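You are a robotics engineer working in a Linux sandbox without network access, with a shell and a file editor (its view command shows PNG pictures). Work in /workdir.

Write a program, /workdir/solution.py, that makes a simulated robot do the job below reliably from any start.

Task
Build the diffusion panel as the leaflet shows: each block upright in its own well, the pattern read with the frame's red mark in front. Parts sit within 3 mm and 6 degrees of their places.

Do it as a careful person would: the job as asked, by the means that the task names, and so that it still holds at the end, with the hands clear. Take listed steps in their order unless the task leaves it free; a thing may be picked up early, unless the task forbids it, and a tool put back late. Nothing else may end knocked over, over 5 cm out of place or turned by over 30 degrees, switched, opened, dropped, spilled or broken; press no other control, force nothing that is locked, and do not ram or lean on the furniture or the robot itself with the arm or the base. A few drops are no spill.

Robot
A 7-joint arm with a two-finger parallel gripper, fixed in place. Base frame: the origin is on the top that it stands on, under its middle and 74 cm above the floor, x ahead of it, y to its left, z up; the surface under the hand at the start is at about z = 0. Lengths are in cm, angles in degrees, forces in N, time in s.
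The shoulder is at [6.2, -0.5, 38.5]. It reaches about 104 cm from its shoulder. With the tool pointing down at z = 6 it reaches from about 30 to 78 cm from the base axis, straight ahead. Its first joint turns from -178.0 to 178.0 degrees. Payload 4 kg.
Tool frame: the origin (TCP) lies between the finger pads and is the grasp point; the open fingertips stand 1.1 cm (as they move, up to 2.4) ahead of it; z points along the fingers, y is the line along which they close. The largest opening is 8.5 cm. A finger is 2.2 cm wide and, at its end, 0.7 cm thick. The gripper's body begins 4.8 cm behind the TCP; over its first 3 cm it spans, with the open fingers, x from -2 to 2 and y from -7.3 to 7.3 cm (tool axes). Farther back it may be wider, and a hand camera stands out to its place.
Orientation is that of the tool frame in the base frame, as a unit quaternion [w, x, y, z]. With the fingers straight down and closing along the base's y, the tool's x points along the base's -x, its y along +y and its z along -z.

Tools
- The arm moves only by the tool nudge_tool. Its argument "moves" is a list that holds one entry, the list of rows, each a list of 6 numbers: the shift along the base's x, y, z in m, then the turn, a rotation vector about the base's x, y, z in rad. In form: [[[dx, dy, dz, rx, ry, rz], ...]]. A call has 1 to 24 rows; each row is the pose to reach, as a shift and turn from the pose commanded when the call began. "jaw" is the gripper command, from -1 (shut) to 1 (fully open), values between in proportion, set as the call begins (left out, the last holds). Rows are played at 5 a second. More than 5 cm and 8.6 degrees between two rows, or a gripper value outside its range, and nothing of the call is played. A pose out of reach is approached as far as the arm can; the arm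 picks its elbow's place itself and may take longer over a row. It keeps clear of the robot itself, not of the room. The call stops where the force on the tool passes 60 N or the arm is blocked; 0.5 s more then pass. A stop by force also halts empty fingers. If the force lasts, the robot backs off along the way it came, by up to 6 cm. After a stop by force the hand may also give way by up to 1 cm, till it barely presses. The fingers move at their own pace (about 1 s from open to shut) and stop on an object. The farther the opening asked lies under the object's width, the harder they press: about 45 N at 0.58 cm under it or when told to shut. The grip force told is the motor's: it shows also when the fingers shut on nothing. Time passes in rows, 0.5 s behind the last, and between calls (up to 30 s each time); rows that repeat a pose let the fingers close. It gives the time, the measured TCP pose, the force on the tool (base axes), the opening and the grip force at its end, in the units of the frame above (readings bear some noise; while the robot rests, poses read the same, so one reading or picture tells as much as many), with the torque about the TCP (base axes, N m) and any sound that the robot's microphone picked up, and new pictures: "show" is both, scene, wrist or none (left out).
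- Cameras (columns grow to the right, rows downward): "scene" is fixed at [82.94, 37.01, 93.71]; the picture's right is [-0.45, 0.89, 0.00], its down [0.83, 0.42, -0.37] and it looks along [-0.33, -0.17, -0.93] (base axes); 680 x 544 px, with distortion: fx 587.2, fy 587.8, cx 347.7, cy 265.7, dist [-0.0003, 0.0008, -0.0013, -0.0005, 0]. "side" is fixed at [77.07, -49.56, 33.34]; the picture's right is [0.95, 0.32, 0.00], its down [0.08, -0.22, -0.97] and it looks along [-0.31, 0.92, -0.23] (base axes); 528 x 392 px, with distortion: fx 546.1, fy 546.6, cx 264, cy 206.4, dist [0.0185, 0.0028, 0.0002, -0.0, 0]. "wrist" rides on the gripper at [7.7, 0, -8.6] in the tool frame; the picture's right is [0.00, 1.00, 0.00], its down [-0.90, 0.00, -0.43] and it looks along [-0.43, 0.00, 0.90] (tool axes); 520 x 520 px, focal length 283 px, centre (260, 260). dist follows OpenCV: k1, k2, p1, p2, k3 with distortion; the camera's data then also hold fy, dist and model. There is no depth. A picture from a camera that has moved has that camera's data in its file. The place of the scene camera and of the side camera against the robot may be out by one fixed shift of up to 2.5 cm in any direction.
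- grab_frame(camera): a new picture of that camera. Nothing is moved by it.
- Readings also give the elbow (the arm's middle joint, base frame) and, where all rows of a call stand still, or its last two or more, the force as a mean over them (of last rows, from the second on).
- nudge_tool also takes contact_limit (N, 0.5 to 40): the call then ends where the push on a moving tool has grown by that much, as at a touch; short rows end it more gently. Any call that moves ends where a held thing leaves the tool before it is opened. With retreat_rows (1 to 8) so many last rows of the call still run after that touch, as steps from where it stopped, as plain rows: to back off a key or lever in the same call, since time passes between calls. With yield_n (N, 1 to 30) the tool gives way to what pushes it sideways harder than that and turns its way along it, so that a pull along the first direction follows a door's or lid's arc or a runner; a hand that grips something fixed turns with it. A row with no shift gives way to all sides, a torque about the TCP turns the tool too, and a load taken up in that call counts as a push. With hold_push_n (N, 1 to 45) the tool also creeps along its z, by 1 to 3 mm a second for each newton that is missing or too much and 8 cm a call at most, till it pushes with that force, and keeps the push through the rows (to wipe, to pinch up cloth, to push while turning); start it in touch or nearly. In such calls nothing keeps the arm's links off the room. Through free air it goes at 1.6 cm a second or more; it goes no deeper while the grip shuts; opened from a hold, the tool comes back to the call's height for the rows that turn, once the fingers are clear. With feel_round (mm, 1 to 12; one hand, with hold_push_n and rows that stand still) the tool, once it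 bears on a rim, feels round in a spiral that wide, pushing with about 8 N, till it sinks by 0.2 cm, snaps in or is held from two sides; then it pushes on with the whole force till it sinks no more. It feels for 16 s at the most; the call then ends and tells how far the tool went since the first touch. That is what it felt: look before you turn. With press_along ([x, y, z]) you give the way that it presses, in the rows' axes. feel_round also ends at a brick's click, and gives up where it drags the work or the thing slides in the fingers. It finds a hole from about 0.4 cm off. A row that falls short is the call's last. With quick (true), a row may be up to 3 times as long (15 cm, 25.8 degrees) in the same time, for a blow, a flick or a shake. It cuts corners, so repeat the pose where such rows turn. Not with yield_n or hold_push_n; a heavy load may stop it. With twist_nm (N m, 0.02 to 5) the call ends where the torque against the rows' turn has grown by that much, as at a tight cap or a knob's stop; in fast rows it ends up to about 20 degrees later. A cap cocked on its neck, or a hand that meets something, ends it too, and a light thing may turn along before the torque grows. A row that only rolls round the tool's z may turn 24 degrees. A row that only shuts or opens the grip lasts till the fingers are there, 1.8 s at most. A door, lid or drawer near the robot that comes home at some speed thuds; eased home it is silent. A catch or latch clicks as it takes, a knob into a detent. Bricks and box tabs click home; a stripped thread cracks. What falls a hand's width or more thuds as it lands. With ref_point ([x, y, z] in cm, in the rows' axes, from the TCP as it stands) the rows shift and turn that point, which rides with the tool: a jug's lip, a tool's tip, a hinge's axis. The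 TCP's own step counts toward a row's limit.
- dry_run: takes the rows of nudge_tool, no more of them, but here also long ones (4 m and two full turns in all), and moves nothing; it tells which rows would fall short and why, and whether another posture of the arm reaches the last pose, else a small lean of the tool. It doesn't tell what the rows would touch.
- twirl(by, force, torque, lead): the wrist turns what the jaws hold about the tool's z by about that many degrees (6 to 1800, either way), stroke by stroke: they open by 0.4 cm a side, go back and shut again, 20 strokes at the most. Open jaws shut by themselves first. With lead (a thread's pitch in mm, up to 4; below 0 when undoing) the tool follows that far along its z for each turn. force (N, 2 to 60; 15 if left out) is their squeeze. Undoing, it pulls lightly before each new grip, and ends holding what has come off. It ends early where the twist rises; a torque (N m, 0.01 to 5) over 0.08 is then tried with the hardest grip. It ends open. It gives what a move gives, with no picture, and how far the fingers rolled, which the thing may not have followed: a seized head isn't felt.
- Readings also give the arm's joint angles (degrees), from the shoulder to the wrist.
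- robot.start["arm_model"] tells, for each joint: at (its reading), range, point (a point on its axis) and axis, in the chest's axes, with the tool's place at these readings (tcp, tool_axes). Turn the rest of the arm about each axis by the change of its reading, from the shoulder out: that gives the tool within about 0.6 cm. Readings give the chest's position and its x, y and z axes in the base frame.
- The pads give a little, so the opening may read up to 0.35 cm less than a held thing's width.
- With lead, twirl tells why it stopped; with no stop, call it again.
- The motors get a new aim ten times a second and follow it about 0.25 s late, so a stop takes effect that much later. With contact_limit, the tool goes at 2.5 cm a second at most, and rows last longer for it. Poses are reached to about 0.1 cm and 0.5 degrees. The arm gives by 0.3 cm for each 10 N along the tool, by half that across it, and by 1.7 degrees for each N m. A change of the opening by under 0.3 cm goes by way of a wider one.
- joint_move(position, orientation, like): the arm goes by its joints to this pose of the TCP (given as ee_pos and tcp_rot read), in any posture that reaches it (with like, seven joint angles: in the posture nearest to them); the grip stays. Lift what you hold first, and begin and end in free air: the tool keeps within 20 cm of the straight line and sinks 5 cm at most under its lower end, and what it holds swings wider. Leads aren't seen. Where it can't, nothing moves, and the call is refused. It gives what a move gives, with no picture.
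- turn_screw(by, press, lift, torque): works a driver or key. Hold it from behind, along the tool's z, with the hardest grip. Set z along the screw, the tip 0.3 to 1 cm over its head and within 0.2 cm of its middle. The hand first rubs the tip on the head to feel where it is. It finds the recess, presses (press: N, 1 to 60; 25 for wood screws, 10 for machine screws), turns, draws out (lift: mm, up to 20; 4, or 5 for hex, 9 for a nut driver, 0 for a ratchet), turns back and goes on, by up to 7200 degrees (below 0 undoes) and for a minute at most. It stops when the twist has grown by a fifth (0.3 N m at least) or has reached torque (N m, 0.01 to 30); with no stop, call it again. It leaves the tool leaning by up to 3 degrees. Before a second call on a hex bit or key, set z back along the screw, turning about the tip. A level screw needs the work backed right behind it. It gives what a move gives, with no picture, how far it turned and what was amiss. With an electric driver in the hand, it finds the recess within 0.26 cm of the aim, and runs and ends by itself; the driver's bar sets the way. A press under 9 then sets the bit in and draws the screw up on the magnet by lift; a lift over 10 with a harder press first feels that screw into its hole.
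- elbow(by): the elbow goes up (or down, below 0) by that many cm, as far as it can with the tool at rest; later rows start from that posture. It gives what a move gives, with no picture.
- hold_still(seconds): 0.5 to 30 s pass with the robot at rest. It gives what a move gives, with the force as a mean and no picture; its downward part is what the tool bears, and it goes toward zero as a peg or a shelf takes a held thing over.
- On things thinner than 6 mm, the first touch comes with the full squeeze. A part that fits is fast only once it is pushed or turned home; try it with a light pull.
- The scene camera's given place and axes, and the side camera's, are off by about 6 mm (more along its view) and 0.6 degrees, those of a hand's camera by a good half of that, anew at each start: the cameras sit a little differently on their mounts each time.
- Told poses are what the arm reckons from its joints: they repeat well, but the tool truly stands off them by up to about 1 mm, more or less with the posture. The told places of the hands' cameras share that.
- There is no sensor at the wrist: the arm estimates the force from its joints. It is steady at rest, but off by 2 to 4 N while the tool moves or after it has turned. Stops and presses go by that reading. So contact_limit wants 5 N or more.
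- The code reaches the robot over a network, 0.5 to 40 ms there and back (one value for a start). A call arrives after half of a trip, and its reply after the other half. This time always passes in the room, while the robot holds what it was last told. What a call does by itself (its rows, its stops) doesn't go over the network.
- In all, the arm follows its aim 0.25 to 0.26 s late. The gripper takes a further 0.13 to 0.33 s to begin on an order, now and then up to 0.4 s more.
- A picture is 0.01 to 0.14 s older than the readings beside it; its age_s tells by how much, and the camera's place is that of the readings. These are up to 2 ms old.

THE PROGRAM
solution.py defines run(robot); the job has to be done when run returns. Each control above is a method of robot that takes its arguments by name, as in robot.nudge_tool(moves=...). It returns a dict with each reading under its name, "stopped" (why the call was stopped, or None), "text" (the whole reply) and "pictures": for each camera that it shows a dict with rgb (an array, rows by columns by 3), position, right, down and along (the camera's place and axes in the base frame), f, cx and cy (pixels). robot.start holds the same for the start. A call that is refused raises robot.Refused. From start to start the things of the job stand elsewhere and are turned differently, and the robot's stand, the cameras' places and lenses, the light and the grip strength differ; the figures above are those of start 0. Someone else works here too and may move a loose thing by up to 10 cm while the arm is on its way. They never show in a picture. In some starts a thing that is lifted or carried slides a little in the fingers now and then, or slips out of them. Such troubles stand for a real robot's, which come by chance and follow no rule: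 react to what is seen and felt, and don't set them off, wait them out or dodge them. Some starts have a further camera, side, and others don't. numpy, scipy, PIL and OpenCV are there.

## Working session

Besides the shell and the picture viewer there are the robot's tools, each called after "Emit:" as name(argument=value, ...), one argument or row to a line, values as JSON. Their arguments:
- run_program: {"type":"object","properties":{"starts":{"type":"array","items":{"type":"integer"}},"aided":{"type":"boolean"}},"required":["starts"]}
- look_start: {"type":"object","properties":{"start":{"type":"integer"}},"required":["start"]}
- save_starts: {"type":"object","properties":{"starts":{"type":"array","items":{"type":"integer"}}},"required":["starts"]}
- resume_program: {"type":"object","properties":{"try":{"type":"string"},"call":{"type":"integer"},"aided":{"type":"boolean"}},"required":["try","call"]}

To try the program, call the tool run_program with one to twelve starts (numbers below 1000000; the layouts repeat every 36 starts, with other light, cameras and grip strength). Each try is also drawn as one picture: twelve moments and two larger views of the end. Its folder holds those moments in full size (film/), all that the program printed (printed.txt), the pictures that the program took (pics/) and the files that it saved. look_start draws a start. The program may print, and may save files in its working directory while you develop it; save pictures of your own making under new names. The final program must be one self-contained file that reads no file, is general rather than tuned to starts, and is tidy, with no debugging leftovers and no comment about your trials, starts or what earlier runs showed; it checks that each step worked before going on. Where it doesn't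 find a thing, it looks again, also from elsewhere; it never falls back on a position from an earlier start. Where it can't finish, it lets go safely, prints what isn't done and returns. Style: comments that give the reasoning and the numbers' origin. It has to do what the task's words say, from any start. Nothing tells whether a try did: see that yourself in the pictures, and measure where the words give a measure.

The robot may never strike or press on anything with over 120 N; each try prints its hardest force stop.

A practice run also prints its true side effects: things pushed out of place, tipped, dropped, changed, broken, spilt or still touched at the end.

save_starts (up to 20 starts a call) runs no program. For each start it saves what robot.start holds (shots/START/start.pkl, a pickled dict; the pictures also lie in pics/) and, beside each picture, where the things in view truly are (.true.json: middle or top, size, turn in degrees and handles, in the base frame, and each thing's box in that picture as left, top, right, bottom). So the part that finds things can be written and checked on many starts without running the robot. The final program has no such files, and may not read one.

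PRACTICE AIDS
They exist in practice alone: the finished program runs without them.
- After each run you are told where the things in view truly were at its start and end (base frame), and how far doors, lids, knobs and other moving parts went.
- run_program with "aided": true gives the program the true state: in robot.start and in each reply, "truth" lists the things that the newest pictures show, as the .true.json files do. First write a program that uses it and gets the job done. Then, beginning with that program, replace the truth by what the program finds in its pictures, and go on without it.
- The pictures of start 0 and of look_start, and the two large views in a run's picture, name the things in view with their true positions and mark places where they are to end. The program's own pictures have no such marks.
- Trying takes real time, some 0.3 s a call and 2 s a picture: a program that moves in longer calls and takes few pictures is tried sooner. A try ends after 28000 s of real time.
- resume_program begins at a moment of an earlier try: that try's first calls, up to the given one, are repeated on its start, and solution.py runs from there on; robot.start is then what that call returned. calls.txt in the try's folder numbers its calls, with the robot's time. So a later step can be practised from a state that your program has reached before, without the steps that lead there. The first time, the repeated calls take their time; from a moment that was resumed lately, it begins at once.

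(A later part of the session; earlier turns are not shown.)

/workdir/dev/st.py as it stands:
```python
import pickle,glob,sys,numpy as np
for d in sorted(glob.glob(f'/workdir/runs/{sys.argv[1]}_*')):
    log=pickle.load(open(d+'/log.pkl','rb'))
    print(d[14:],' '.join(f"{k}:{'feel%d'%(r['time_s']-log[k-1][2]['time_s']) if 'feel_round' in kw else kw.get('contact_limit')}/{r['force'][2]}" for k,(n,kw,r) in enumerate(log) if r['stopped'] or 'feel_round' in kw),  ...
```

View /workdir/dev/a.png

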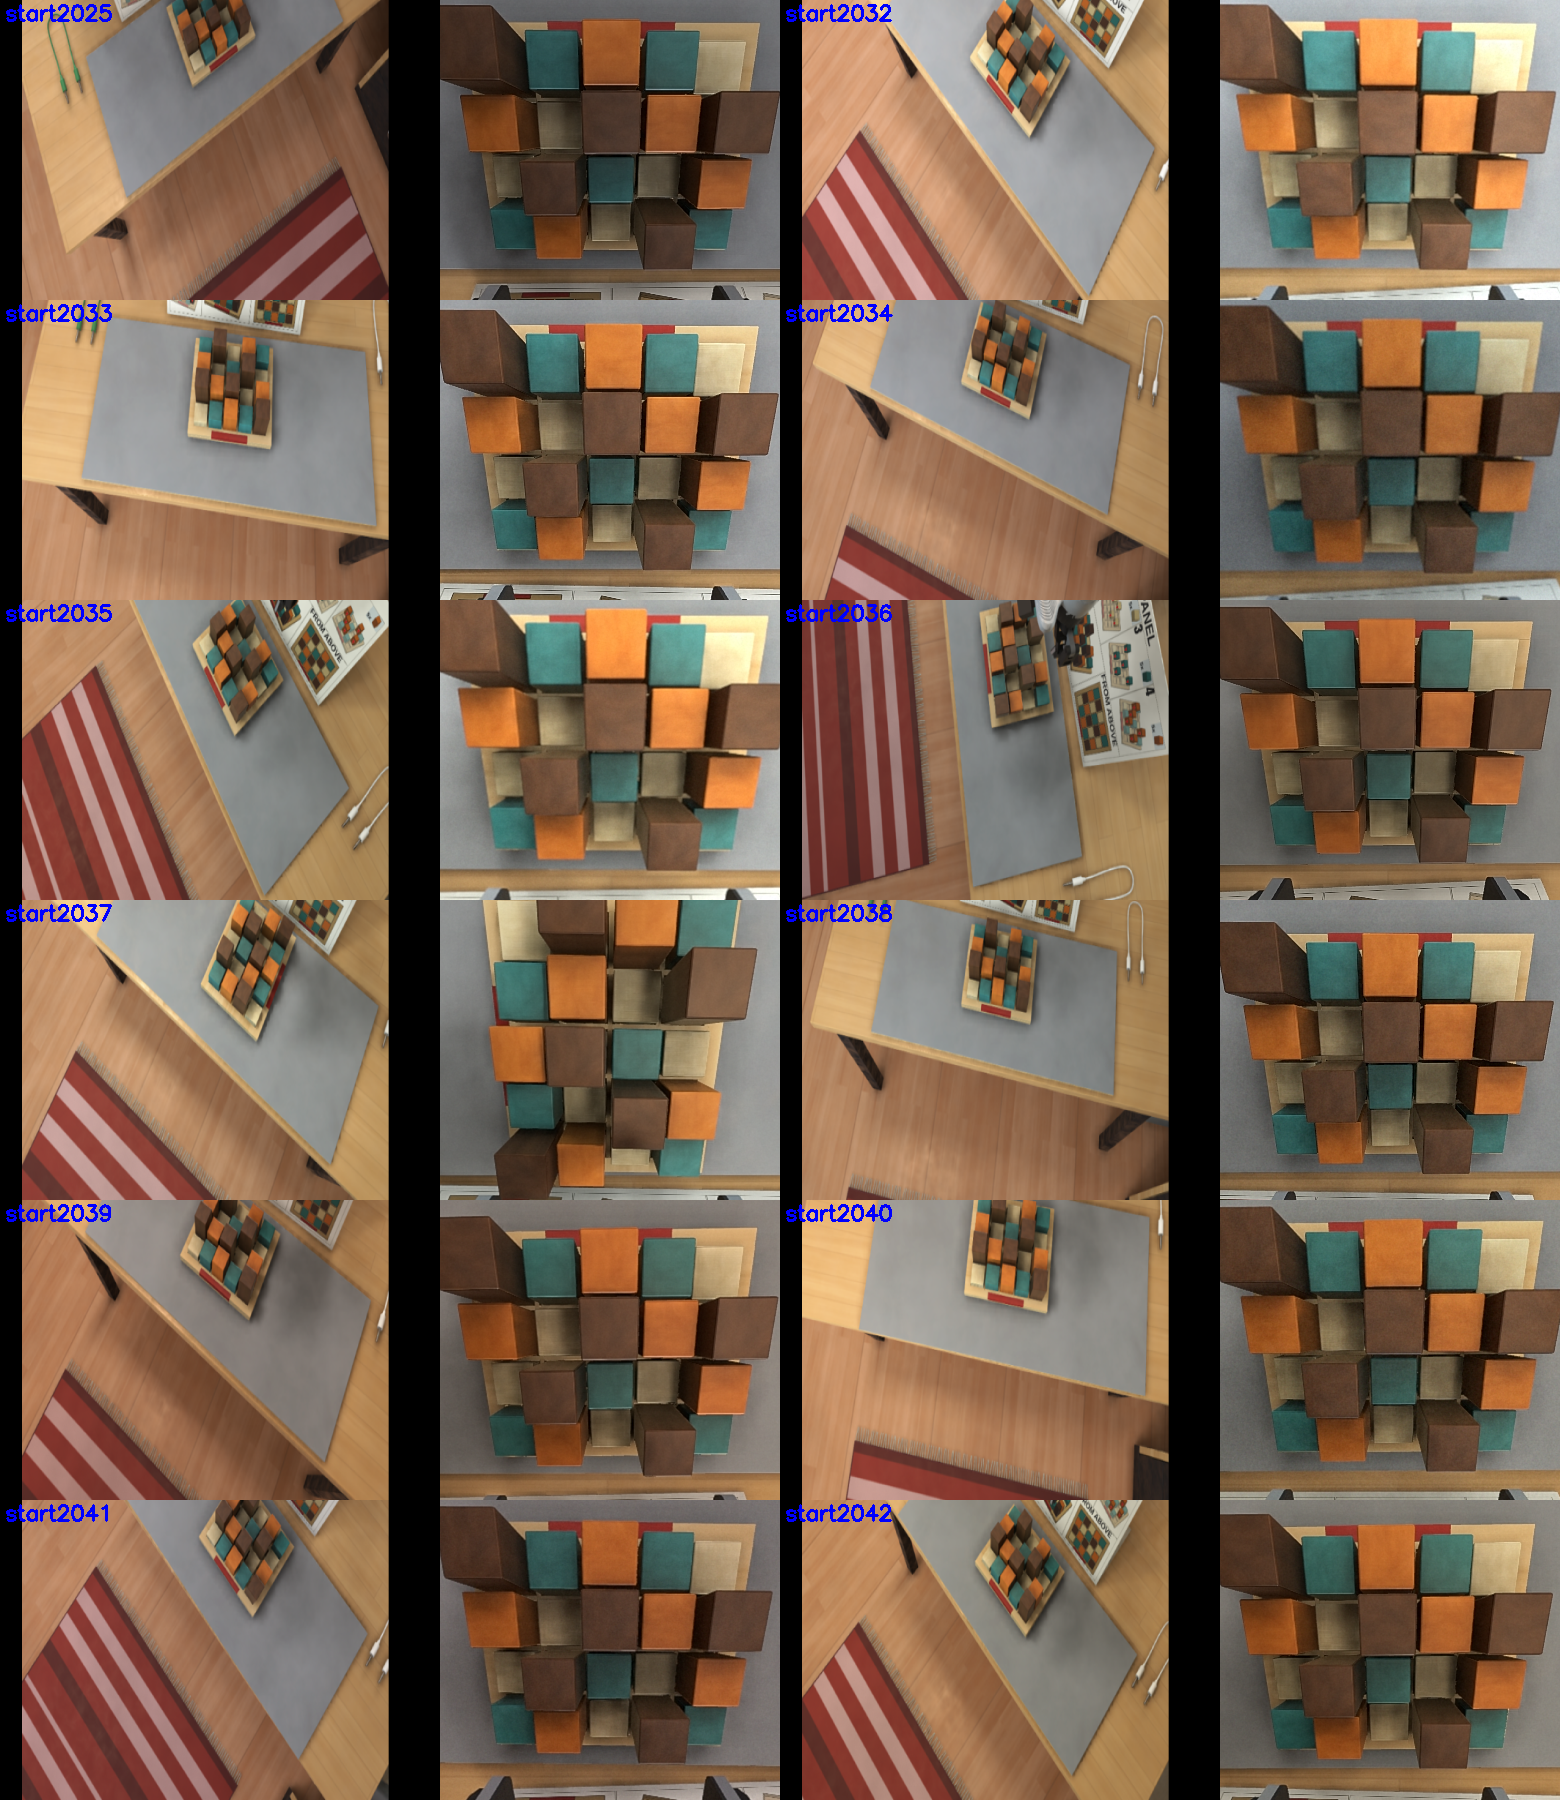

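```bash
cd /workdir && python3 dev/st.py 024 | cut -c1-250; cat src/p1_model.py src/p3_arm.py
```

```text
024_start2025  maxF 3.9 
024_start2032  maxF 11.3 
024_start2033 210:None/-0.4 248:7.0/-0.9 maxF 5.5 
024_start2034 44:7.0/-1.9 218:None/-1.5 275:7.0/0.0 maxF 8.5 
024_start2035  maxF 4.8 
024_start2036 80:7.0/1.2 119:None/-0.7 135:7.0/1.1 238:None/0.7 maxF 4.3 
024_start2037  maxF 4.1 
024_start2038 241:7.0/-0.2 maxF 6.7 
024_start2039 47:7.0/0.1 205:7.0/-1.2 206:14.0/0.4 208:feel17/11.0 maxF 12.7 
024_start2040  maxF 5.1 
024_start2041 108:None/-1.2 155:None/-1.6 289:None/-0.1 maxF 6.7 
024_start2042 61:None/0.1 106:None/-0.3 165:7.0/-0.5 206:None/0.6 322:None/-3.2 maxF 5.4 
"""Build the diffusion panel that the leaflet shows.

The hand camera finds the frame, is calibrated on the frame's grid, reads the leaflet's
"from above" plan and finds the blocks.  The blocks then go in by the leaflet's steps, shortest
first, so that the fingers always work above the neighbours.  A well leaves a block only 0.6 mm a
side, so the held block and the frame are measured in one and the same picture, just over the rim.
Whenever a step doesn't turn out as expected, the place is looked over again and the work is
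planned anew from what is there; a fallen block is stood up on the mat first.

Lengths are in cm, angles in radians unless written with DEG, all in the robot's base frame.
"""
import copy
import itertools
from collections import Counter, namedtuple
from functools import cached_property, lru_cache

import cv2
import numpy as np
from scipy import ndimage
from scipy.optimize import least_squares
from scipy.spatial.transform import Rotation

DEG = np.pi / 180
UP = np.array([0.0, 0.0, 1.0])

# The kit's measures.  The kinds of block are listed in the order of the leaflet's steps.
KINDS = ("cream", "teal", "orange", "brown")
LENGTHS = (3.0, 5.0, 7.0, 9.0)
SIDE = 3.6                                  # a block's square section
EDGE_RADIUS = 0.13                          # the rounding of its edges
FRAME_SIZE = np.array([23.3, 19.2, 2.5])
ROWS, COLUMNS = 4, 5
PITCH, WELL, WELL_DEPTH = 4.1, 3.7, 1.0
MARK_LENGTH, MARK_OFFSET = 10.0, 9.1        # the red mark, and how far it is from the frame's middle
PAGE = np.array([42.0, 29.7])               # the leaflet is an A3 sheet
TABLE_Z = 0.0                               # the top that the robot stands on

# The hand camera's place and its right, down and viewing axes in the tool frame, as specified.
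CAMERA_AT = np.array([7.67, 0.0, -8.64])
CAMERA_AXES = Rotation.from_euler("zy", [90 * DEG, -np.arcsin(0.43)]).as_matrix()


class Trouble(Exception):
    """A step didn't turn out as expected; `near` is where to look."""

    def __init__(self, what, near=None):
        super().__init__(what)
        self.near = near


# ------------------------------------------------------------------------------------- geometry

def unit(v):
    return v / np.maximum(np.linalg.norm(v, axis=-1, keepdims=True), 1e-9)


def turn(rotation_vector):
    return Rotation.from_rotvec(rotation_vector).as_matrix()


def turn_vector(matrix):
    return Rotation.from_matrix(matrix).as_rotvec()


def level(angle):
    """The horizontal unit vector at this angle from the base's x."""
    return np.array([np.cos(angle), np.sin(angle), 0.0])


def bearing(v):
    return np.arctan2(v[1], v[0])


def wrap(angle):
    return (angle + np.pi) % (2 * np.pi) - np.pi


def tilt(axes):
    """The angle of these axes' z from the vertical."""
    return np.arccos(min(abs(axes[2, 2]), 1.0))


def angle_between(axes_a, axes_b):
    return np.arccos(np.clip((np.sum(axes_a * axes_b) - 1) / 2, -1, 1))


def pointing_down(heading, pitch=0.0):
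    """Tool axes with the camera towards `heading`; a positive pitch swings the fingers that way."""
    return turn(UP * heading) @ np.diag([1.0, -1.0, -1.0]) @ turn([0, pitch, 0])


CORNERS = np.array(list(itertools.product((-1, 1), repeat=3)), float)
CUBE_TURNS = np.rint(Rotation.create_group("O").as_matrix())
BLOCK_TURNS = CUBE_TURNS[CUBE_TURNS[:, 2, 2] != 0]      # those that leave a block looking the same
# A box's 12 edges: the direction of each, and the normals of the two faces that meet there.
EDGE_ALONG, EDGE_FACE_A, EDGE_FACE_B = np.array(
    [(np.eye(3)[k], a * np.eye(3)[k - 1], b * np.eye(3)[k - 2])
     for k in range(3) for a in (-1, 1) for b in (-1, 1)]).transpose(1, 0, 2)


class Box:
    """A cuboid.  Moved copies keep the tag, so they count as the same thing."""
    tags = itertools.count(1)
    kind = -1

    def __init__(self, centre, axes, half):
        self.centre, self.axes, self.half = (np.array(v, float) for v in (centre, axes, half))
        self.tag = next(Box.tags)

    def at(self, centre, axes):
        other = copy.copy(self)
        other.centre, other.axes = np.array(centre, float), np.array(axes, float)
        return other

    def carried(self, position, axes):
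        """This box, given in the frame (position, axes), in base coordinates."""
        return self.at(position + axes @ self.centre, axes @ self.axes)

    def relative_to(self, position, axes):
        return self.at((self.centre - position) @ axes, axes.T @ self.axes)

    def local(self, points):
        return (points - self.centre) @ self.axes

    def world(self, points):
        return np.asarray(points) @ self.axes.T + self.centre

    def corners(self):
        return self.world(CORNERS * self.half)

    def top(self):
        return self.centre[2] + np.abs(self.axes[2]) @ self.half

    def bottom(self):
        return 2 * self.centre[2] - self.top()

    def distance(self, points):
        """Distance of points from the surface, negative inside."""
        q = np.abs(self.local(points)) - self.half
        return np.linalg.norm(np.maximum(q, 0), axis=-1) + np.minimum(q.max(-1), 0)

    def skin(self, spacing):
        """Points all over the surface."""
        ticks = [np.linspace(-1, 1, int(np.ceil(2 * h / spacing)) + 1) for h in self.half]
        grid = np.stack(np.meshgrid(*ticks), -1).reshape(-1, 3)
        return self.world(grid[np.abs(grid).max(1) == 1] * self.half)


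class Block(Box):
    """A block; its z runs along its length."""

    def __init__(self, kind, centre, axes):
        super().__init__(centre, axes, (SIDE / 2, SIDE / 2, LENGTHS[kind] / 2))
        self.kind = kind

    @property
    def lean(self):
        return tilt(self.axes)

    def flat_on(self, floor):
        """The block set down flat at this height, on the face that is lowest."""
        k = np.argmax(np.abs(self.axes[2]))
        up = self.axes[:, k] * np.sign(self.axes[2, k])
        levelling = turn(unit(np.cross(up, UP)) * np.arccos(min(up[2], 1.0)))
        return self.at((*self.centre[:2], floor + self.half[k]), levelling @ self.axes)

    def stands_on(self, floor):
        return self.lean < 1 * DEG and abs(self.centre[2] - self.half[2] - floor) < 0.15

    def turned_like(self, other):
        """The same solid, with its axes named as nearly as may be like the other's."""
        return self.at(self.centre, max(self.axes @ BLOCK_TURNS, key=lambda axes: np.sum(axes * other.axes)))

    def edges(self, eye):
        """Points on the outline as seen from `eye`, its direction there, and the way inward."""
        eye = self.local(eye)
        rows = []
        for along, a, b in zip(EDGE_ALONG, EDGE_FACE_A, EDGE_FACE_B):
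            if (eye @ a > self.half @ abs(a)) != (eye @ b > self.half @ abs(b)):
                core = (a + b) * (self.half - EDGE_RADIUS)
                out = unit(np.cross(along, core - eye))
                out *= np.sign(out @ (a + b))
                span = self.half @ along - 0.35
                rows += [(core + EDGE_RADIUS * out + s * along, along, -out)
                         for s in np.linspace(-span, span, int(span * 5) + 2)]
        return np.array(rows).reshape(-1, 3, 3).transpose(1, 0, 2)


class Leaflet(Box):
    """The leaflet; x runs to the right, y up the page."""
    kind = -2

    def __init__(self, centre, axes):
        super().__init__(centre, axes, (*(PAGE / 2 + 0.4), 0.2))


class Frame(Box):
    """The frame.  With the red mark (at -y) in front, x runs to the right, as on the plan."""
    wells = list(itertools.product(range(ROWS), range(COLUMNS)))

    def __init__(self, centre, axes):
        super().__init__(centre, axes, FRAME_SIZE / 2)

    @property
    def mat_z(self):
        return self.centre[2] - self.half[2]

    @staticmethod
    def mouth(well):
        """The middle of a well's opening, in the frame's axes; row 0 is at the back."""
        row, column = well
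        return np.array([(column - (COLUMNS - 1) / 2) * PITCH, ((ROWS - 1) / 2 - row) * PITCH,
                         FRAME_SIZE[2] / 2])

    def seat(self, well, block):
        """The block as it would stand in this well, turned as little as may be."""
        return block.at(self.world(self.mouth(well) + UP * (block.half[2] - WELL_DEPTH)), self.axes).turned_like(block)

    @staticmethod
    def perches(seated):
        """The ways in which a block that got a knock can stay tilted, one edge of its foot on the rim."""
        for out in map(level, np.arange(4) * 90 * DEG):
            foot = out * SIDE / 2 - UP * seated.half[2]
            tipping = turn(np.cross(UP, out) * np.arcsin((WELL_DEPTH - EDGE_RADIUS) / SIDE))
            # Its side then bears on the opposite rim, which pushes the lower edge back by 0.2.
            yield seated.at(seated.world(foot - 0.2 * out - tipping @ foot), seated.axes @ tipping)

    def parts(self):
        """What is solid in it: the plate under the wells, and the walls round them."""
        (x, y, z), wall = self.half, (PITCH - WELL) / 2
        parts = [((0, 0, -WELL_DEPTH / 2), (x, y, z - WELL_DEPTH / 2))]
        parts += [(((k - COLUMNS / 2) * PITCH, 0, 0), (wall, y, z)) for k in range(COLUMNS + 1)]
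        parts += [((0, (k - ROWS / 2) * PITCH, 0), (x, wall, z)) for k in range(ROWS + 1)]
        return [Box(self.world(centre), self.axes, half) for centre, half in parts]

    def edges(self, eye):
        """Points on the wells' rims and on the outline, their direction, and the way onto the lit wood."""
        rows = []
        for out in map(level, np.arange(4) * 90 * DEG):
            along = np.cross(UP, out)
            rows += [(self.mouth(well) + out * WELL / 2 + s * along, along, out)
                     for well in self.wells for s in (-1, 0, 1)]
            # A side that is in view looks like the top, so there it is the lower edge that shows.
            edge = out + (-UP if self.local(eye) @ out > self.half @ abs(out) else UP)
            span = self.half @ abs(along) - 0.5
            rows += [(edge * self.half + s * along, along, -out)
                     for s in np.linspace(-span, span, 36)
                     if out[1] > -0.5 or abs(s) > MARK_LENGTH / 2 + 0.5]
        return np.array(rows).transpose(1, 0, 2)


def tip_reach(opening):
    """How far the fingertips stand ahead of the TCP: 1.1 open, 2.4 shut, on links of 5.75."""
    return np.sqrt(5.75 ** 2 - (opening / 2 - 0.57) ** 2) - 3.3


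def hand_boxes(opening):
    """The outline of the gripper, its camera and the wrist, in the tool frame."""
    pad, tip = opening / 2, tip_reach(opening)
    finger = [(1.1, pad, pad + 0.75, tip - 3.75, tip),                    # pad
              (0.8, pad + 0.75, pad + 1.3, tip - 3.75, tip - 0.45),       # its backing
              (1.95, pad - 0.1, pad + 2.3, tip - 6.0, tip - 3.75),        # its root
              (1.95, pad - 0.1, pad + 3.1, tip - 6.0, tip - 4.35),        # knuckle
              (1.95, 1.0, max(6.9, pad + 3.1), -8.5, tip - 6.0)]          # links
    spans = [((-x, x), sorted((s * y0, s * y1)), (z0, z1))
             for x, y0, y1, z0, z1 in finger for s in (-1, 1)]
    spans += [((-2.0, 2.0), (-4.3, 4.3), (-10.0, -4.8)),                  # palm
              ((-5.5, 3.8), (-3.8, 3.8), (-14.0, -8.5)),                  # body and plug
              ((3.8, 9.8), (-2.2, 2.2), (-12.5, -8.1)),                   # camera on its bracket
              ((-4.0, 7.8), (-4.6, 4.6), (-17.0, -14.0)),                 # flange
              ((-4.2, 4.2), (-4.2, 4.2), (-35.0, -17.0))]                 # wrist
    return [Box(np.mean(s, 1), np.eye(3), np.ptp(s, 1) / 2) for s in spans]


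@lru_cache(maxsize=None)
def hand_skin(opening):
    """Points all over the hand: close together on the pads, elsewhere sparse but standing off."""
    points = []
    for box in hand_boxes(opening):
        spacing = 0.45 if box.half.max() < 1.9 else 1.0 if box.centre[2] > -8 else 2.0
        points.append(Box(box.centre, box.axes, box.half + 0.6 * (spacing - 0.45)).skin(spacing))
    return np.vstack(points)


def clearance(points, obstacles, enough=2.0):
    """The least distance of the points from the obstacles and the table, up to `enough`."""
    least = min(enough, points[:, 2].min() - TABLE_Z)
    points = points[np.argsort(points[:, 2])]
    for box in obstacles:
        near = points[:np.searchsorted(points[:, 2], box.top() + enough)]
        if len(near):
            least = min(least, box.distance(near).min())
    return least


# ------------------------------------------------------------------------------------------ arm

SHOULDER_AT = np.array([6.0, 0.0, 38.5])
HAND_LENGTH = 31.0          # from the wrist's joint to the TCP
ARM_BENT, ARM_STRETCHED = 26.5, 71.5    # from the shoulder to the wrist's joint, each 2 cm within its limit
STRAIGHT_WRIST = (20, 0, 125, 0, 0, 0)  # joints 2 to 7 in degrees: elbow up, the hand high over the work
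FULLY_OPEN = 8.5
ROWS_PER_CALL, ROW_TURN = 24, 7.5 * DEG


def posed(points, pose):
    return points @ pose[1].T + pose[0]


def holding(block, grip):
    """The tool's pose when a block that sits in it as `grip` is at this place."""
    axes = block.axes @ grip.axes.T
    return block.centre - axes @ grip.centre, axes


def raised(pose, height):
    """The pose so much higher.  The way runs along the pads, so they don't rub on a leaning block."""
    position, axes = pose
    way = UP - axes[:, 1] * axes[2, 1]
    return position + way * height / way[2], axes


def arm_span(pose):
    return pose[0] - HAND_LENGTH * pose[1][:, 2] - SHOULDER_AT


def attitude(pose):
    """The tool's swing away from straight down, as a rotation vector, and its heading."""
    swing = unit(np.cross(pose[1][:, 2], UP)) * tilt(pose[1])
    return swing, bearing(turn(-swing) @ pose[1][:, 0])


def roll(pose):
    """The last joint's angle, roughly: the heading against the arm's own direction."""
    return wrap(attitude(pose)[1] - bearing(arm_span(pose)))


def in_reach(pose):
    """The last joint goes to 175 degrees, and a leaning tool uses some of that up."""
    return (ARM_BENT < np.linalg.norm(arm_span(pose)) < ARM_STRETCHED
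            and abs(roll(pose)) + tilt(pose[1]) < 160 * DEG)


def reachable(pose):
    """The pose, moved level towards the robot or away from it as far as it takes to reach it."""
    span = arm_span(pose)
    out = np.hypot(*span[:2])
    # Right over the shoulder the first joint would have to whirl, so the wrist keeps 15 cm from there.
    least, most = np.sqrt(np.maximum(np.square([ARM_BENT, ARM_STRETCHED]) - span[2] ** 2, 15 ** 2))
    return pose[0] + level(bearing(span)) * (np.clip(out, least, most) - out), pose[1]


class Arm:
    """`pose` is where the tool is measured to be, `aim` where it was told to be; rows start from that."""

    def __init__(self, robot):
        self.robot = robot
        self.read(robot.start)
        self.aim = self.pose

    def read(self, reply):
        self.pictures = reply.get("pictures") or {}
        self.opening, self.stopped = reply["width"], reply["stopped"]
        self.joints, self.elbow = np.array(reply["joint angles"]) * DEG, np.array(reply["elbow"])
        if "wrist" in self.pictures:
            self.pose = tool_pose(self.pictures["wrist"])
        else:
            self.pose = np.array(reply["ee_pos"]), Rotation.from_quat(np.roll(reply["tcp_rot"], -1)).as_matrix()

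    def order(self, control, **arguments):
        try:
            self.read(control(**arguments))
        except self.robot.Refused as refusal:
            raise Trouble(f"the robot refused a move ({refusal})") from refusal

    def line(self, start, goal, step):
        """Poses from start to goal.  The hand turns the way round that its last joint allows."""
        (swing_a, heading_a), (swing_b, heading_b) = attitude(start), attitude(goal)
        joint_turn = roll(goal) - self.joints[6]
        spin = wrap(heading_b - heading_a)
        if abs(spin) > 10 * DEG:
            spin = joint_turn + wrap(spin - joint_turn)
        count = int(max(np.linalg.norm(goal[0] - start[0]) / step,
                        (abs(spin) + np.linalg.norm(swing_b - swing_a)) / ROW_TURN)) + 1
        return [(start[0] + s * (goal[0] - start[0]),
                 turn(swing_a + s * (swing_b - swing_a)) @ pointing_down(heading_a + s * spin))
                for s in np.arange(1, count + 1) / count]

    def follow(self, poses, opening=None, show="none", **limits):
        """Go through the poses, and tell whether the tool got to the last."""
        poses = list(poses) + [poses[-1]]       # a row of rest, as pictures are older than readings
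        if opening is not None:
            limits["jaw"] = 2 * min(opening, FULLY_OPEN) / FULLY_OPEN - 1
        while poses:
            part, poses = poses[:ROWS_PER_CALL], poses[ROWS_PER_CALL:]
            position, axes = self.aim
            rows = [np.r_[(p - position) / 100, turn_vector(a @ axes.T)].tolist() for p, a in part]
            self.order(self.robot.nudge_tool, moves=[rows], show="none" if poses else show, **limits)
            if not self.track_aim(part[-1]):
                return False
        return True

    def track_aim(self, goal):
        """Work out the aim after a call, and tell whether it is the goal."""
        position, axes = goal
        if self.stopped:        # the aim stays on its line, as far as the tool got
            way = unit(goal[0] - self.aim[0])
            position = position + way * ((self.pose[0] - position) @ way)
        shift, rotation = self.pose[0] - position, turn_vector(self.pose[1] @ axes.T)
        on_course = np.linalg.norm(shift) < 0.5 and np.linalg.norm(rotation) < 2 * DEG
        # The tool settles anywhere within 0.5 mm of its aim, so readings only correct that by degrees,
        # unless a long, free move ends farther off: a press or a stop has then shifted the aim.
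        shifted = np.linalg.norm(shift) > 0.12 and np.linalg.norm(goal[0] - self.aim[0]) > 1.6 and not self.stopped
        trust = 1 if shifted or not on_course else 0.25 if "wrist" in self.pictures and not self.stopped else 0
        self.aim = position + trust * shift, turn(turn_vector(turn(trust * rotation) @ axes))
        return on_course and not self.stopped

    def go(self, goal, step, **options):
        return self.follow(self.line(self.aim, goal, step), **options)

    def feel_in(self, width):
        """Press the held block lightly on a rim and feel round, so many cm wide, until it sinks."""
        self.order(self.robot.nudge_tool, moves=[[[0.0] * 6] * 3], hold_push_n=8, feel_round=10 * width,
                   press_along=[0, 0, -1])
        self.aim = self.pose

    def raise_elbow(self):
        """Passing through a straight wrist swings the elbow out; the reach is reckoned with it up."""
        outward = level(bearing(arm_span(self.pose)))
        if abs(np.cross(outward, self.elbow - SHOULDER_AT)[2]) > 12:
            self.order(self.robot.elbow, by=30)
            self.track_aim(self.aim)

    def is_flipped(self):
        """Leaning the hand far out can turn the forearm over, which shifts the last joint's range."""
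        return abs(self.joints[4]) > 85 * DEG and self.joints[5] < 0

    def straight_wrist(self):
        """The pose, in the arm's present direction, that STRAIGHT_WRIST's joint angles give."""
        azimuth = bearing(arm_span(self.pose))
        return SHOULDER_AT + 50 * level(azimuth) - 11.5 * UP, pointing_down(azimuth, 35 * DEG)

    def turn_forearm_back(self):
        """With the wrist straight, the forearm turns back while the tool stays about where it is."""
        position, axes = goal = self.straight_wrist()
        self.raise_elbow()
        self.order(self.robot.joint_move, position=position.tolist(),
                   orientation=np.roll(Rotation.from_matrix(axes).as_quat(), 1).tolist(),
                   like=[float(bearing(arm_span(goal)) / DEG), *STRAIGHT_WRIST])
        self.track_aim(goal)

    def set_opening(self, opening):
        """The fingers begin up to 0.7 s late, so opening is waited for; shutting waits by itself."""
        self.follow([self.aim], opening)
        for _ in range(3):
            if self.opening > opening - 0.3:
                break
            self.follow([self.aim])

    def picture(self, camera="wrist"):
        """The picture that came with the last move, if the tool was then at rest; else a new one."""
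        if self.stopped or camera not in self.pictures:
            self.follow([self.aim], show="wrist" if camera == "wrist" else "both")
        return self.pictures.pop(camera, None) or self.robot.grab_frame(camera=camera)["pictures"][camera]
```

```bash
cd /workdir && cat src/p4_plan.py
```

```text
# ------------------------------------------------------------------------------------- planning

STEEPEST = 62 * DEG         # beyond this lean the wrist comes down among the blocks
RELEASE_GAP = 0.9           # how much the fingers open to let go
# How deep the fingers take a block, and what that costs.  A block stands 2 cm above the frame or
# the next shorter kind, and no finger fits the 0.5 cm between two blocks: 1.6 always has room.
GRIP_DEPTHS = ((2.7, 0.0), (1.6, 0.4), (1.1, 2.0), (0.8, 3.0))
GRIP_GAPS = ((1.6, 0.0), (0.8, 0.8))        # how much wider than the block they come, and the cost

Goal = namedtuple("Goal", "block well")
Move = namedtuple("Move", "cost block pose opening goal")
Shove = namedtuple("Shove", "block start end")


def width_in(grip):
    """A block's width between the pads, from its pose in the tool frame."""
    return round(2 * np.abs(grip.axes[1]) @ grip.half, 1)


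def grasps(block):
    """Ways to take a block, as (cost, pose, width): square to its upper face or leaning about the pads' normal."""
    for u, y, down in (block.axes @ CUBE_TURNS).transpose(0, 2, 1):
        length, width, height = 2 * np.abs(np.array([u, y, down]) @ block.axes) @ block.half
        if -down[2] < abs(u[2]) or abs(y[2]) > 0.72 or width > FULLY_OPEN - 1:
            continue
        places = (0, length / 2 - 1.5, 1.5 - length / 2) if length > 4.5 else (0,)
        for pitch, place, (depth, cost) in itertools.product(np.arange(-60, 61, 15) * DEG, places, GRIP_DEPTHS):
            axes = np.stack([u, y, down], 1) @ turn([0, pitch, 0])
            # A leaning pad, 2.2 wide, goes as deep with its lower corner, and is centred on the block.
            tip = (block.centre + down * (depth - 1.1 * abs(np.sin(pitch)) - height / 2)
                   + u * (place + np.clip(depth / 2 * np.tan(pitch), -1, 1)))
            pose = tip - axes[:, 2] * tip_reach(width), axes
            if tilt(axes) < STEEPEST:
                yield cost + 0.2 * abs(place) + 0.3 * max(width - SIDE, 0), pose, round(width, 1)


def descent(pose, openings):
    """The hand's points at some heights on its way down to a pose."""
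    return (posed(hand_skin(opening), raised(pose, height)) for height in (0, 2, 4, 7) for opening in openings)


class Bench:
    """What is known to be on the table, and what can be done with it next."""

    def __init__(self):
        self.frame = self.mat = self.leaflet = None
        self.plan = {}          # well: the kind that belongs there
        self.placed = {}        # well: its block, in the frame's axes
        self.loose = []
        self.failures = []      # tool poses at which something went wrong
        self.shifts = Counter()     # by a block's tag: how often it was moved only to make room
        self.misses = Counter()     # by well: how often in a row a block hasn't gone in

    def seated(self):
        return [block.carried(self.frame.centre, self.frame.axes) for block in self.placed.values()]

    def things(self, but=None):
        boxes = [self.frame, self.leaflet] + self.seated() + self.loose
        return [box for box in boxes if box and not (but and box.tag == but.tag)]

    def obstacles(self, but=None):
        return self.things(but) + ([self.mat] if self.mat else [])

    def solids(self):
        """What a block can rest on and can't be in.  The mat's edge and the page are known to about 1 cm."""
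        mat = Box(self.mat.centre, self.mat.axes, self.mat.half - [1, 1, 0])
        page = self.leaflet.at(self.leaflet.world([0, 0, -1]), self.leaflet.axes)
        return [mat, page] + self.frame.parts() + self.seated() + self.loose

    def empty_wells(self, kind):
        return [well for well in self.plan if self.plan[well] == kind and well not in self.placed]

    def strays(self):
        """The loose blocks that don't stand on the mat, the uppermost first."""
        return sorted((b for b in self.loose if not b.stands_on(self.frame.mat_z)), key=lambda b: -b.centre[2])

    def remove(self, block):
        self.loose = [b for b in self.loose if b.tag != block.tag]
        self.placed = {well: b for well, b in self.placed.items() if b.tag != block.tag}

    def add(self, block):
        """Note where a block is.  Upright and down on a well's floor, it can only be in its place."""
        self.remove(block)
        for well in self.empty_wells(block.kind):
            seat = self.frame.seat(well, block)
            off = seat.centre - block.centre
            if np.hypot(*off[:2]) < 0.6 and abs(off[2]) < 0.3 and angle_between(seat.axes, block.axes) < 10 * DEG:
                self.placed[well] = seat.relative_to(self.frame.centre, self.frame.axes)
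                return
        self.loose.append(block)

    def free_spots(self, block, shunned=None):
        """Roomy places on the mat, near the block, well away from the edges and from `shunned`."""
        ticks = [np.arange(-h + 4, h - 4, 1.5) for h in self.mat.half[:2]]
        grid = np.stack(np.meshgrid(*ticks, self.mat.half[2] + 2), -1).reshape(-1, 3)
        spots = self.mat.world(grid)
        room = np.min([box.distance(spots) for box in self.things(but=block)], 0)
        inland = (self.mat.half - np.abs(grid))[:, :2].min(1)
        merit = (np.minimum(room, 7) + np.minimum(inland, 9) - 0.04 * np.linalg.norm(spots - block.centre, axis=1)
                 - 0.3 * np.maximum(np.linalg.norm((spots - SHOULDER_AT)[:, :2], axis=1) - 58, 0))
        chosen = []
        for k in np.argsort(-merit):
            if (room[k] > 4 and not (shunned and shunned.distance(spots[k]) < 12)
                    and all(np.linalg.norm(spots[k] - other) > 5 for other in chosen)):
                chosen.append(spots[k])
        return chosen[:12]

    def well_goals(self, block):
        """A well that didn't take a block is left for last, and in the end alone rather than forced."""
        wells = sorted(self.empty_wells(block.kind), key=lambda well: self.misses[well])
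        return [Goal(self.frame.seat(well, block), well) for well in wells if self.misses[well] < 6]

    def standing_goals(self, block, shunned=None):
        return [Goal(block.at(spot, turn(UP * yaw * DEG) @ self.mat.axes).flat_on(self.frame.mat_z), None)
                for spot in self.free_spots(block, shunned) for yaw in (0, 45)]

    def lying_goals(self, block):
        """Places to lay a block down from which it can then be stood up."""
        laid = (block.at((*spot[:2], self.frame.mat_z + SIDE / 2), self.mat.axes @ turn([0, 90 * DEG, 0]))
                for spot in self.free_spots(block))
        handy = (Goal(b, None) for b in laid if self.plan_move(b, self.standing_goals(b)))
        return list(itertools.islice(handy, 2))

    def awkwardness(self, pose):
        """The cost of a pose: least with the hand upright, the camera outward, and no failure there."""
        failed = sum(np.linalg.norm(pose[0] - p) < 2 and angle_between(pose[1], a) < 10 * DEG for p, a in self.failures)
        return tilt(pose[1]) / (15 * DEG) + tilt(pose[1]) ** 2 + 0.3 * abs(attitude(pose)[1]) + 1.5 * failed

    def tightness(self, pose, openings, block):
        """The cost of the hand's way down to a pose and up again; infinite if there is no way."""
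        if not (in_reach(pose) and in_reach(raised(pose, 10))):
            return np.inf
        obstacles, least = self.obstacles(but=block), 0.7
        for points in descent(pose, openings):
            least = clearance(points, obstacles, least)
            if least < 0.15:
                return np.inf
        return 3 * (0.7 - least)

    def plan_release(self, grip, width, goals):
        """The first goal that can be served with this grip, as (cost, goal, pose); else None."""
        for goal in goals:
            poses = [holding(goal.block.at(goal.block.centre, axes), grip) for axes in goal.block.axes @ BLOCK_TURNS]
            steepest = 47 * DEG if goal.well else STEEPEST
            offers = [(self.awkwardness(pose) + self.tightness(pose, (width, width + RELEASE_GAP), grip), goal, pose)
                      for pose in poses if -pose[1][2, 2] > np.cos(steepest)]
            best = min(offers, key=lambda offer: offer[0], default=[np.inf])
            if best[0] < np.inf:
                return best
        return None

    def plan_move(self, block, goals):
        """The cheapest way to take this block to one of the goals; None if there is none."""
        best = Move(np.inf, *[None] * 4)
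        options = [(cost + self.awkwardness(pose), pose, width) for cost, pose, width in grasps(block)]
        for cost, pose, width in sorted(options, key=lambda option: option[0]):
            if cost >= best.cost:
                break
            grip = block.relative_to(*pose)
            # What lies between the pads must not run into the palm or the camera.
            core = Box(grip.centre, grip.axes, grip.half - np.abs(grip.axes[1]))
            if core.distance(hand_skin(width)).min() < 0.3:
                continue
            extra, gap = min((price + self.tightness(pose, (width + gap, width), block), gap)
                             for gap, price in GRIP_GAPS)
            release = cost + extra < best.cost and self.plan_release(grip, width, goals)
            if release and cost + extra + release[0] < best.cost:
                best = Move(cost + extra + release[0], block, pose, min(width + gap, FULLY_OPEN), release[1])
        return best if best.block else None

    def plan_rescue(self, block):
        """Stand a fallen block up on the mat, or else lay it down where that can be done."""
        return self.plan_move(block, self.standing_goals(block)) or self.plan_move(block, self.lying_goals(block))

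    def make_room(self, block):
        """A move that takes a neighbour out of the hand's way, beginning with the grasp that the fewest bar."""
        obstacles, bars = self.obstacles(but=block), []
        for cost, pose, width in grasps(block):
            if in_reach(pose):
                points = np.vstack(list(descent(pose, (width, width + RELEASE_GAP))))
                bar = [box for box in obstacles if clearance(points, [box], 0.2) < 0.2]
                if all(isinstance(box, Block) for box in bar):
                    bars.append((5 * len(bar) + cost + self.awkwardness(pose), bar))
        for other in dict.fromkeys(box for _, bar in sorted(bars, key=lambda entry: entry[0]) for box in bar):
            move = self.shifts[other.tag] < 3 and self.plan_move(other, self.standing_goals(other, shunned=block))
            if move:
                self.shifts[other.tag] += 1
                return move
        return None

    def plan_shove(self, block):
        """No finger fits behind a block that lies against the leaflet: slide it out past the page's end."""
        page = self.leaflet
        if page.distance(block.skin(1.0)).min() > 2.5:
            return None
        along = page.local(block.centre)[0]
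        for sign in (1, -1) if along > 0 else (-1, 1):
            way = sign * page.axes[:, 0]
            half_length = np.abs(way @ block.axes) @ block.half
            distance = page.half[0] - sign * along + half_length + 2
            moved = block.at(block.centre + distance * way, block.axes)
            if self.mat.distance(moved.centre) > 8 or not self.plan_rescue(moved):
                continue
            # The shut fingers are 2.6 thick, so they come down with their middle 2.5 behind the block.
            tips = block.centre + np.linspace(-2.5, distance - 1, 15)[:, None] * way - half_length * way
            for pitch, heading in itertools.product((0, -15, -30), (0, 45, -45, 90, -90)):
                axes = pointing_down(heading * DEG, pitch * DEG)
                poses = [(tip - axes[:, 2] * tip_reach(0), axes) for tip in tips]
                if all(self.tightness(pose, [0], block) < np.inf for pose in poses):
                    return Shove(block, poses[0], poses[-1])
        return None

    def possible_moves(self):
        """Moves in the order in which they are wanted; None for each that can't be made."""
        strays = self.strays()
        for remedy in (self.plan_rescue, self.plan_shove, self.make_room):
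            yield from map(remedy, strays)
        for kind in range(len(KINDS)):
            blocks = [b for b in self.loose if b.kind == kind and b not in strays and self.well_goals(b)]
            moves = filter(None, (self.plan_move(b, self.well_goals(b)) for b in blocks))
            yield min(moves, key=lambda move: move.cost, default=None)
            for block in blocks:    # either the block or its well is hemmed in
                is_free = self.plan_move(block, self.standing_goals(block))
                yield self.make_room(self.well_goals(block)[0].block if is_free else block)
```

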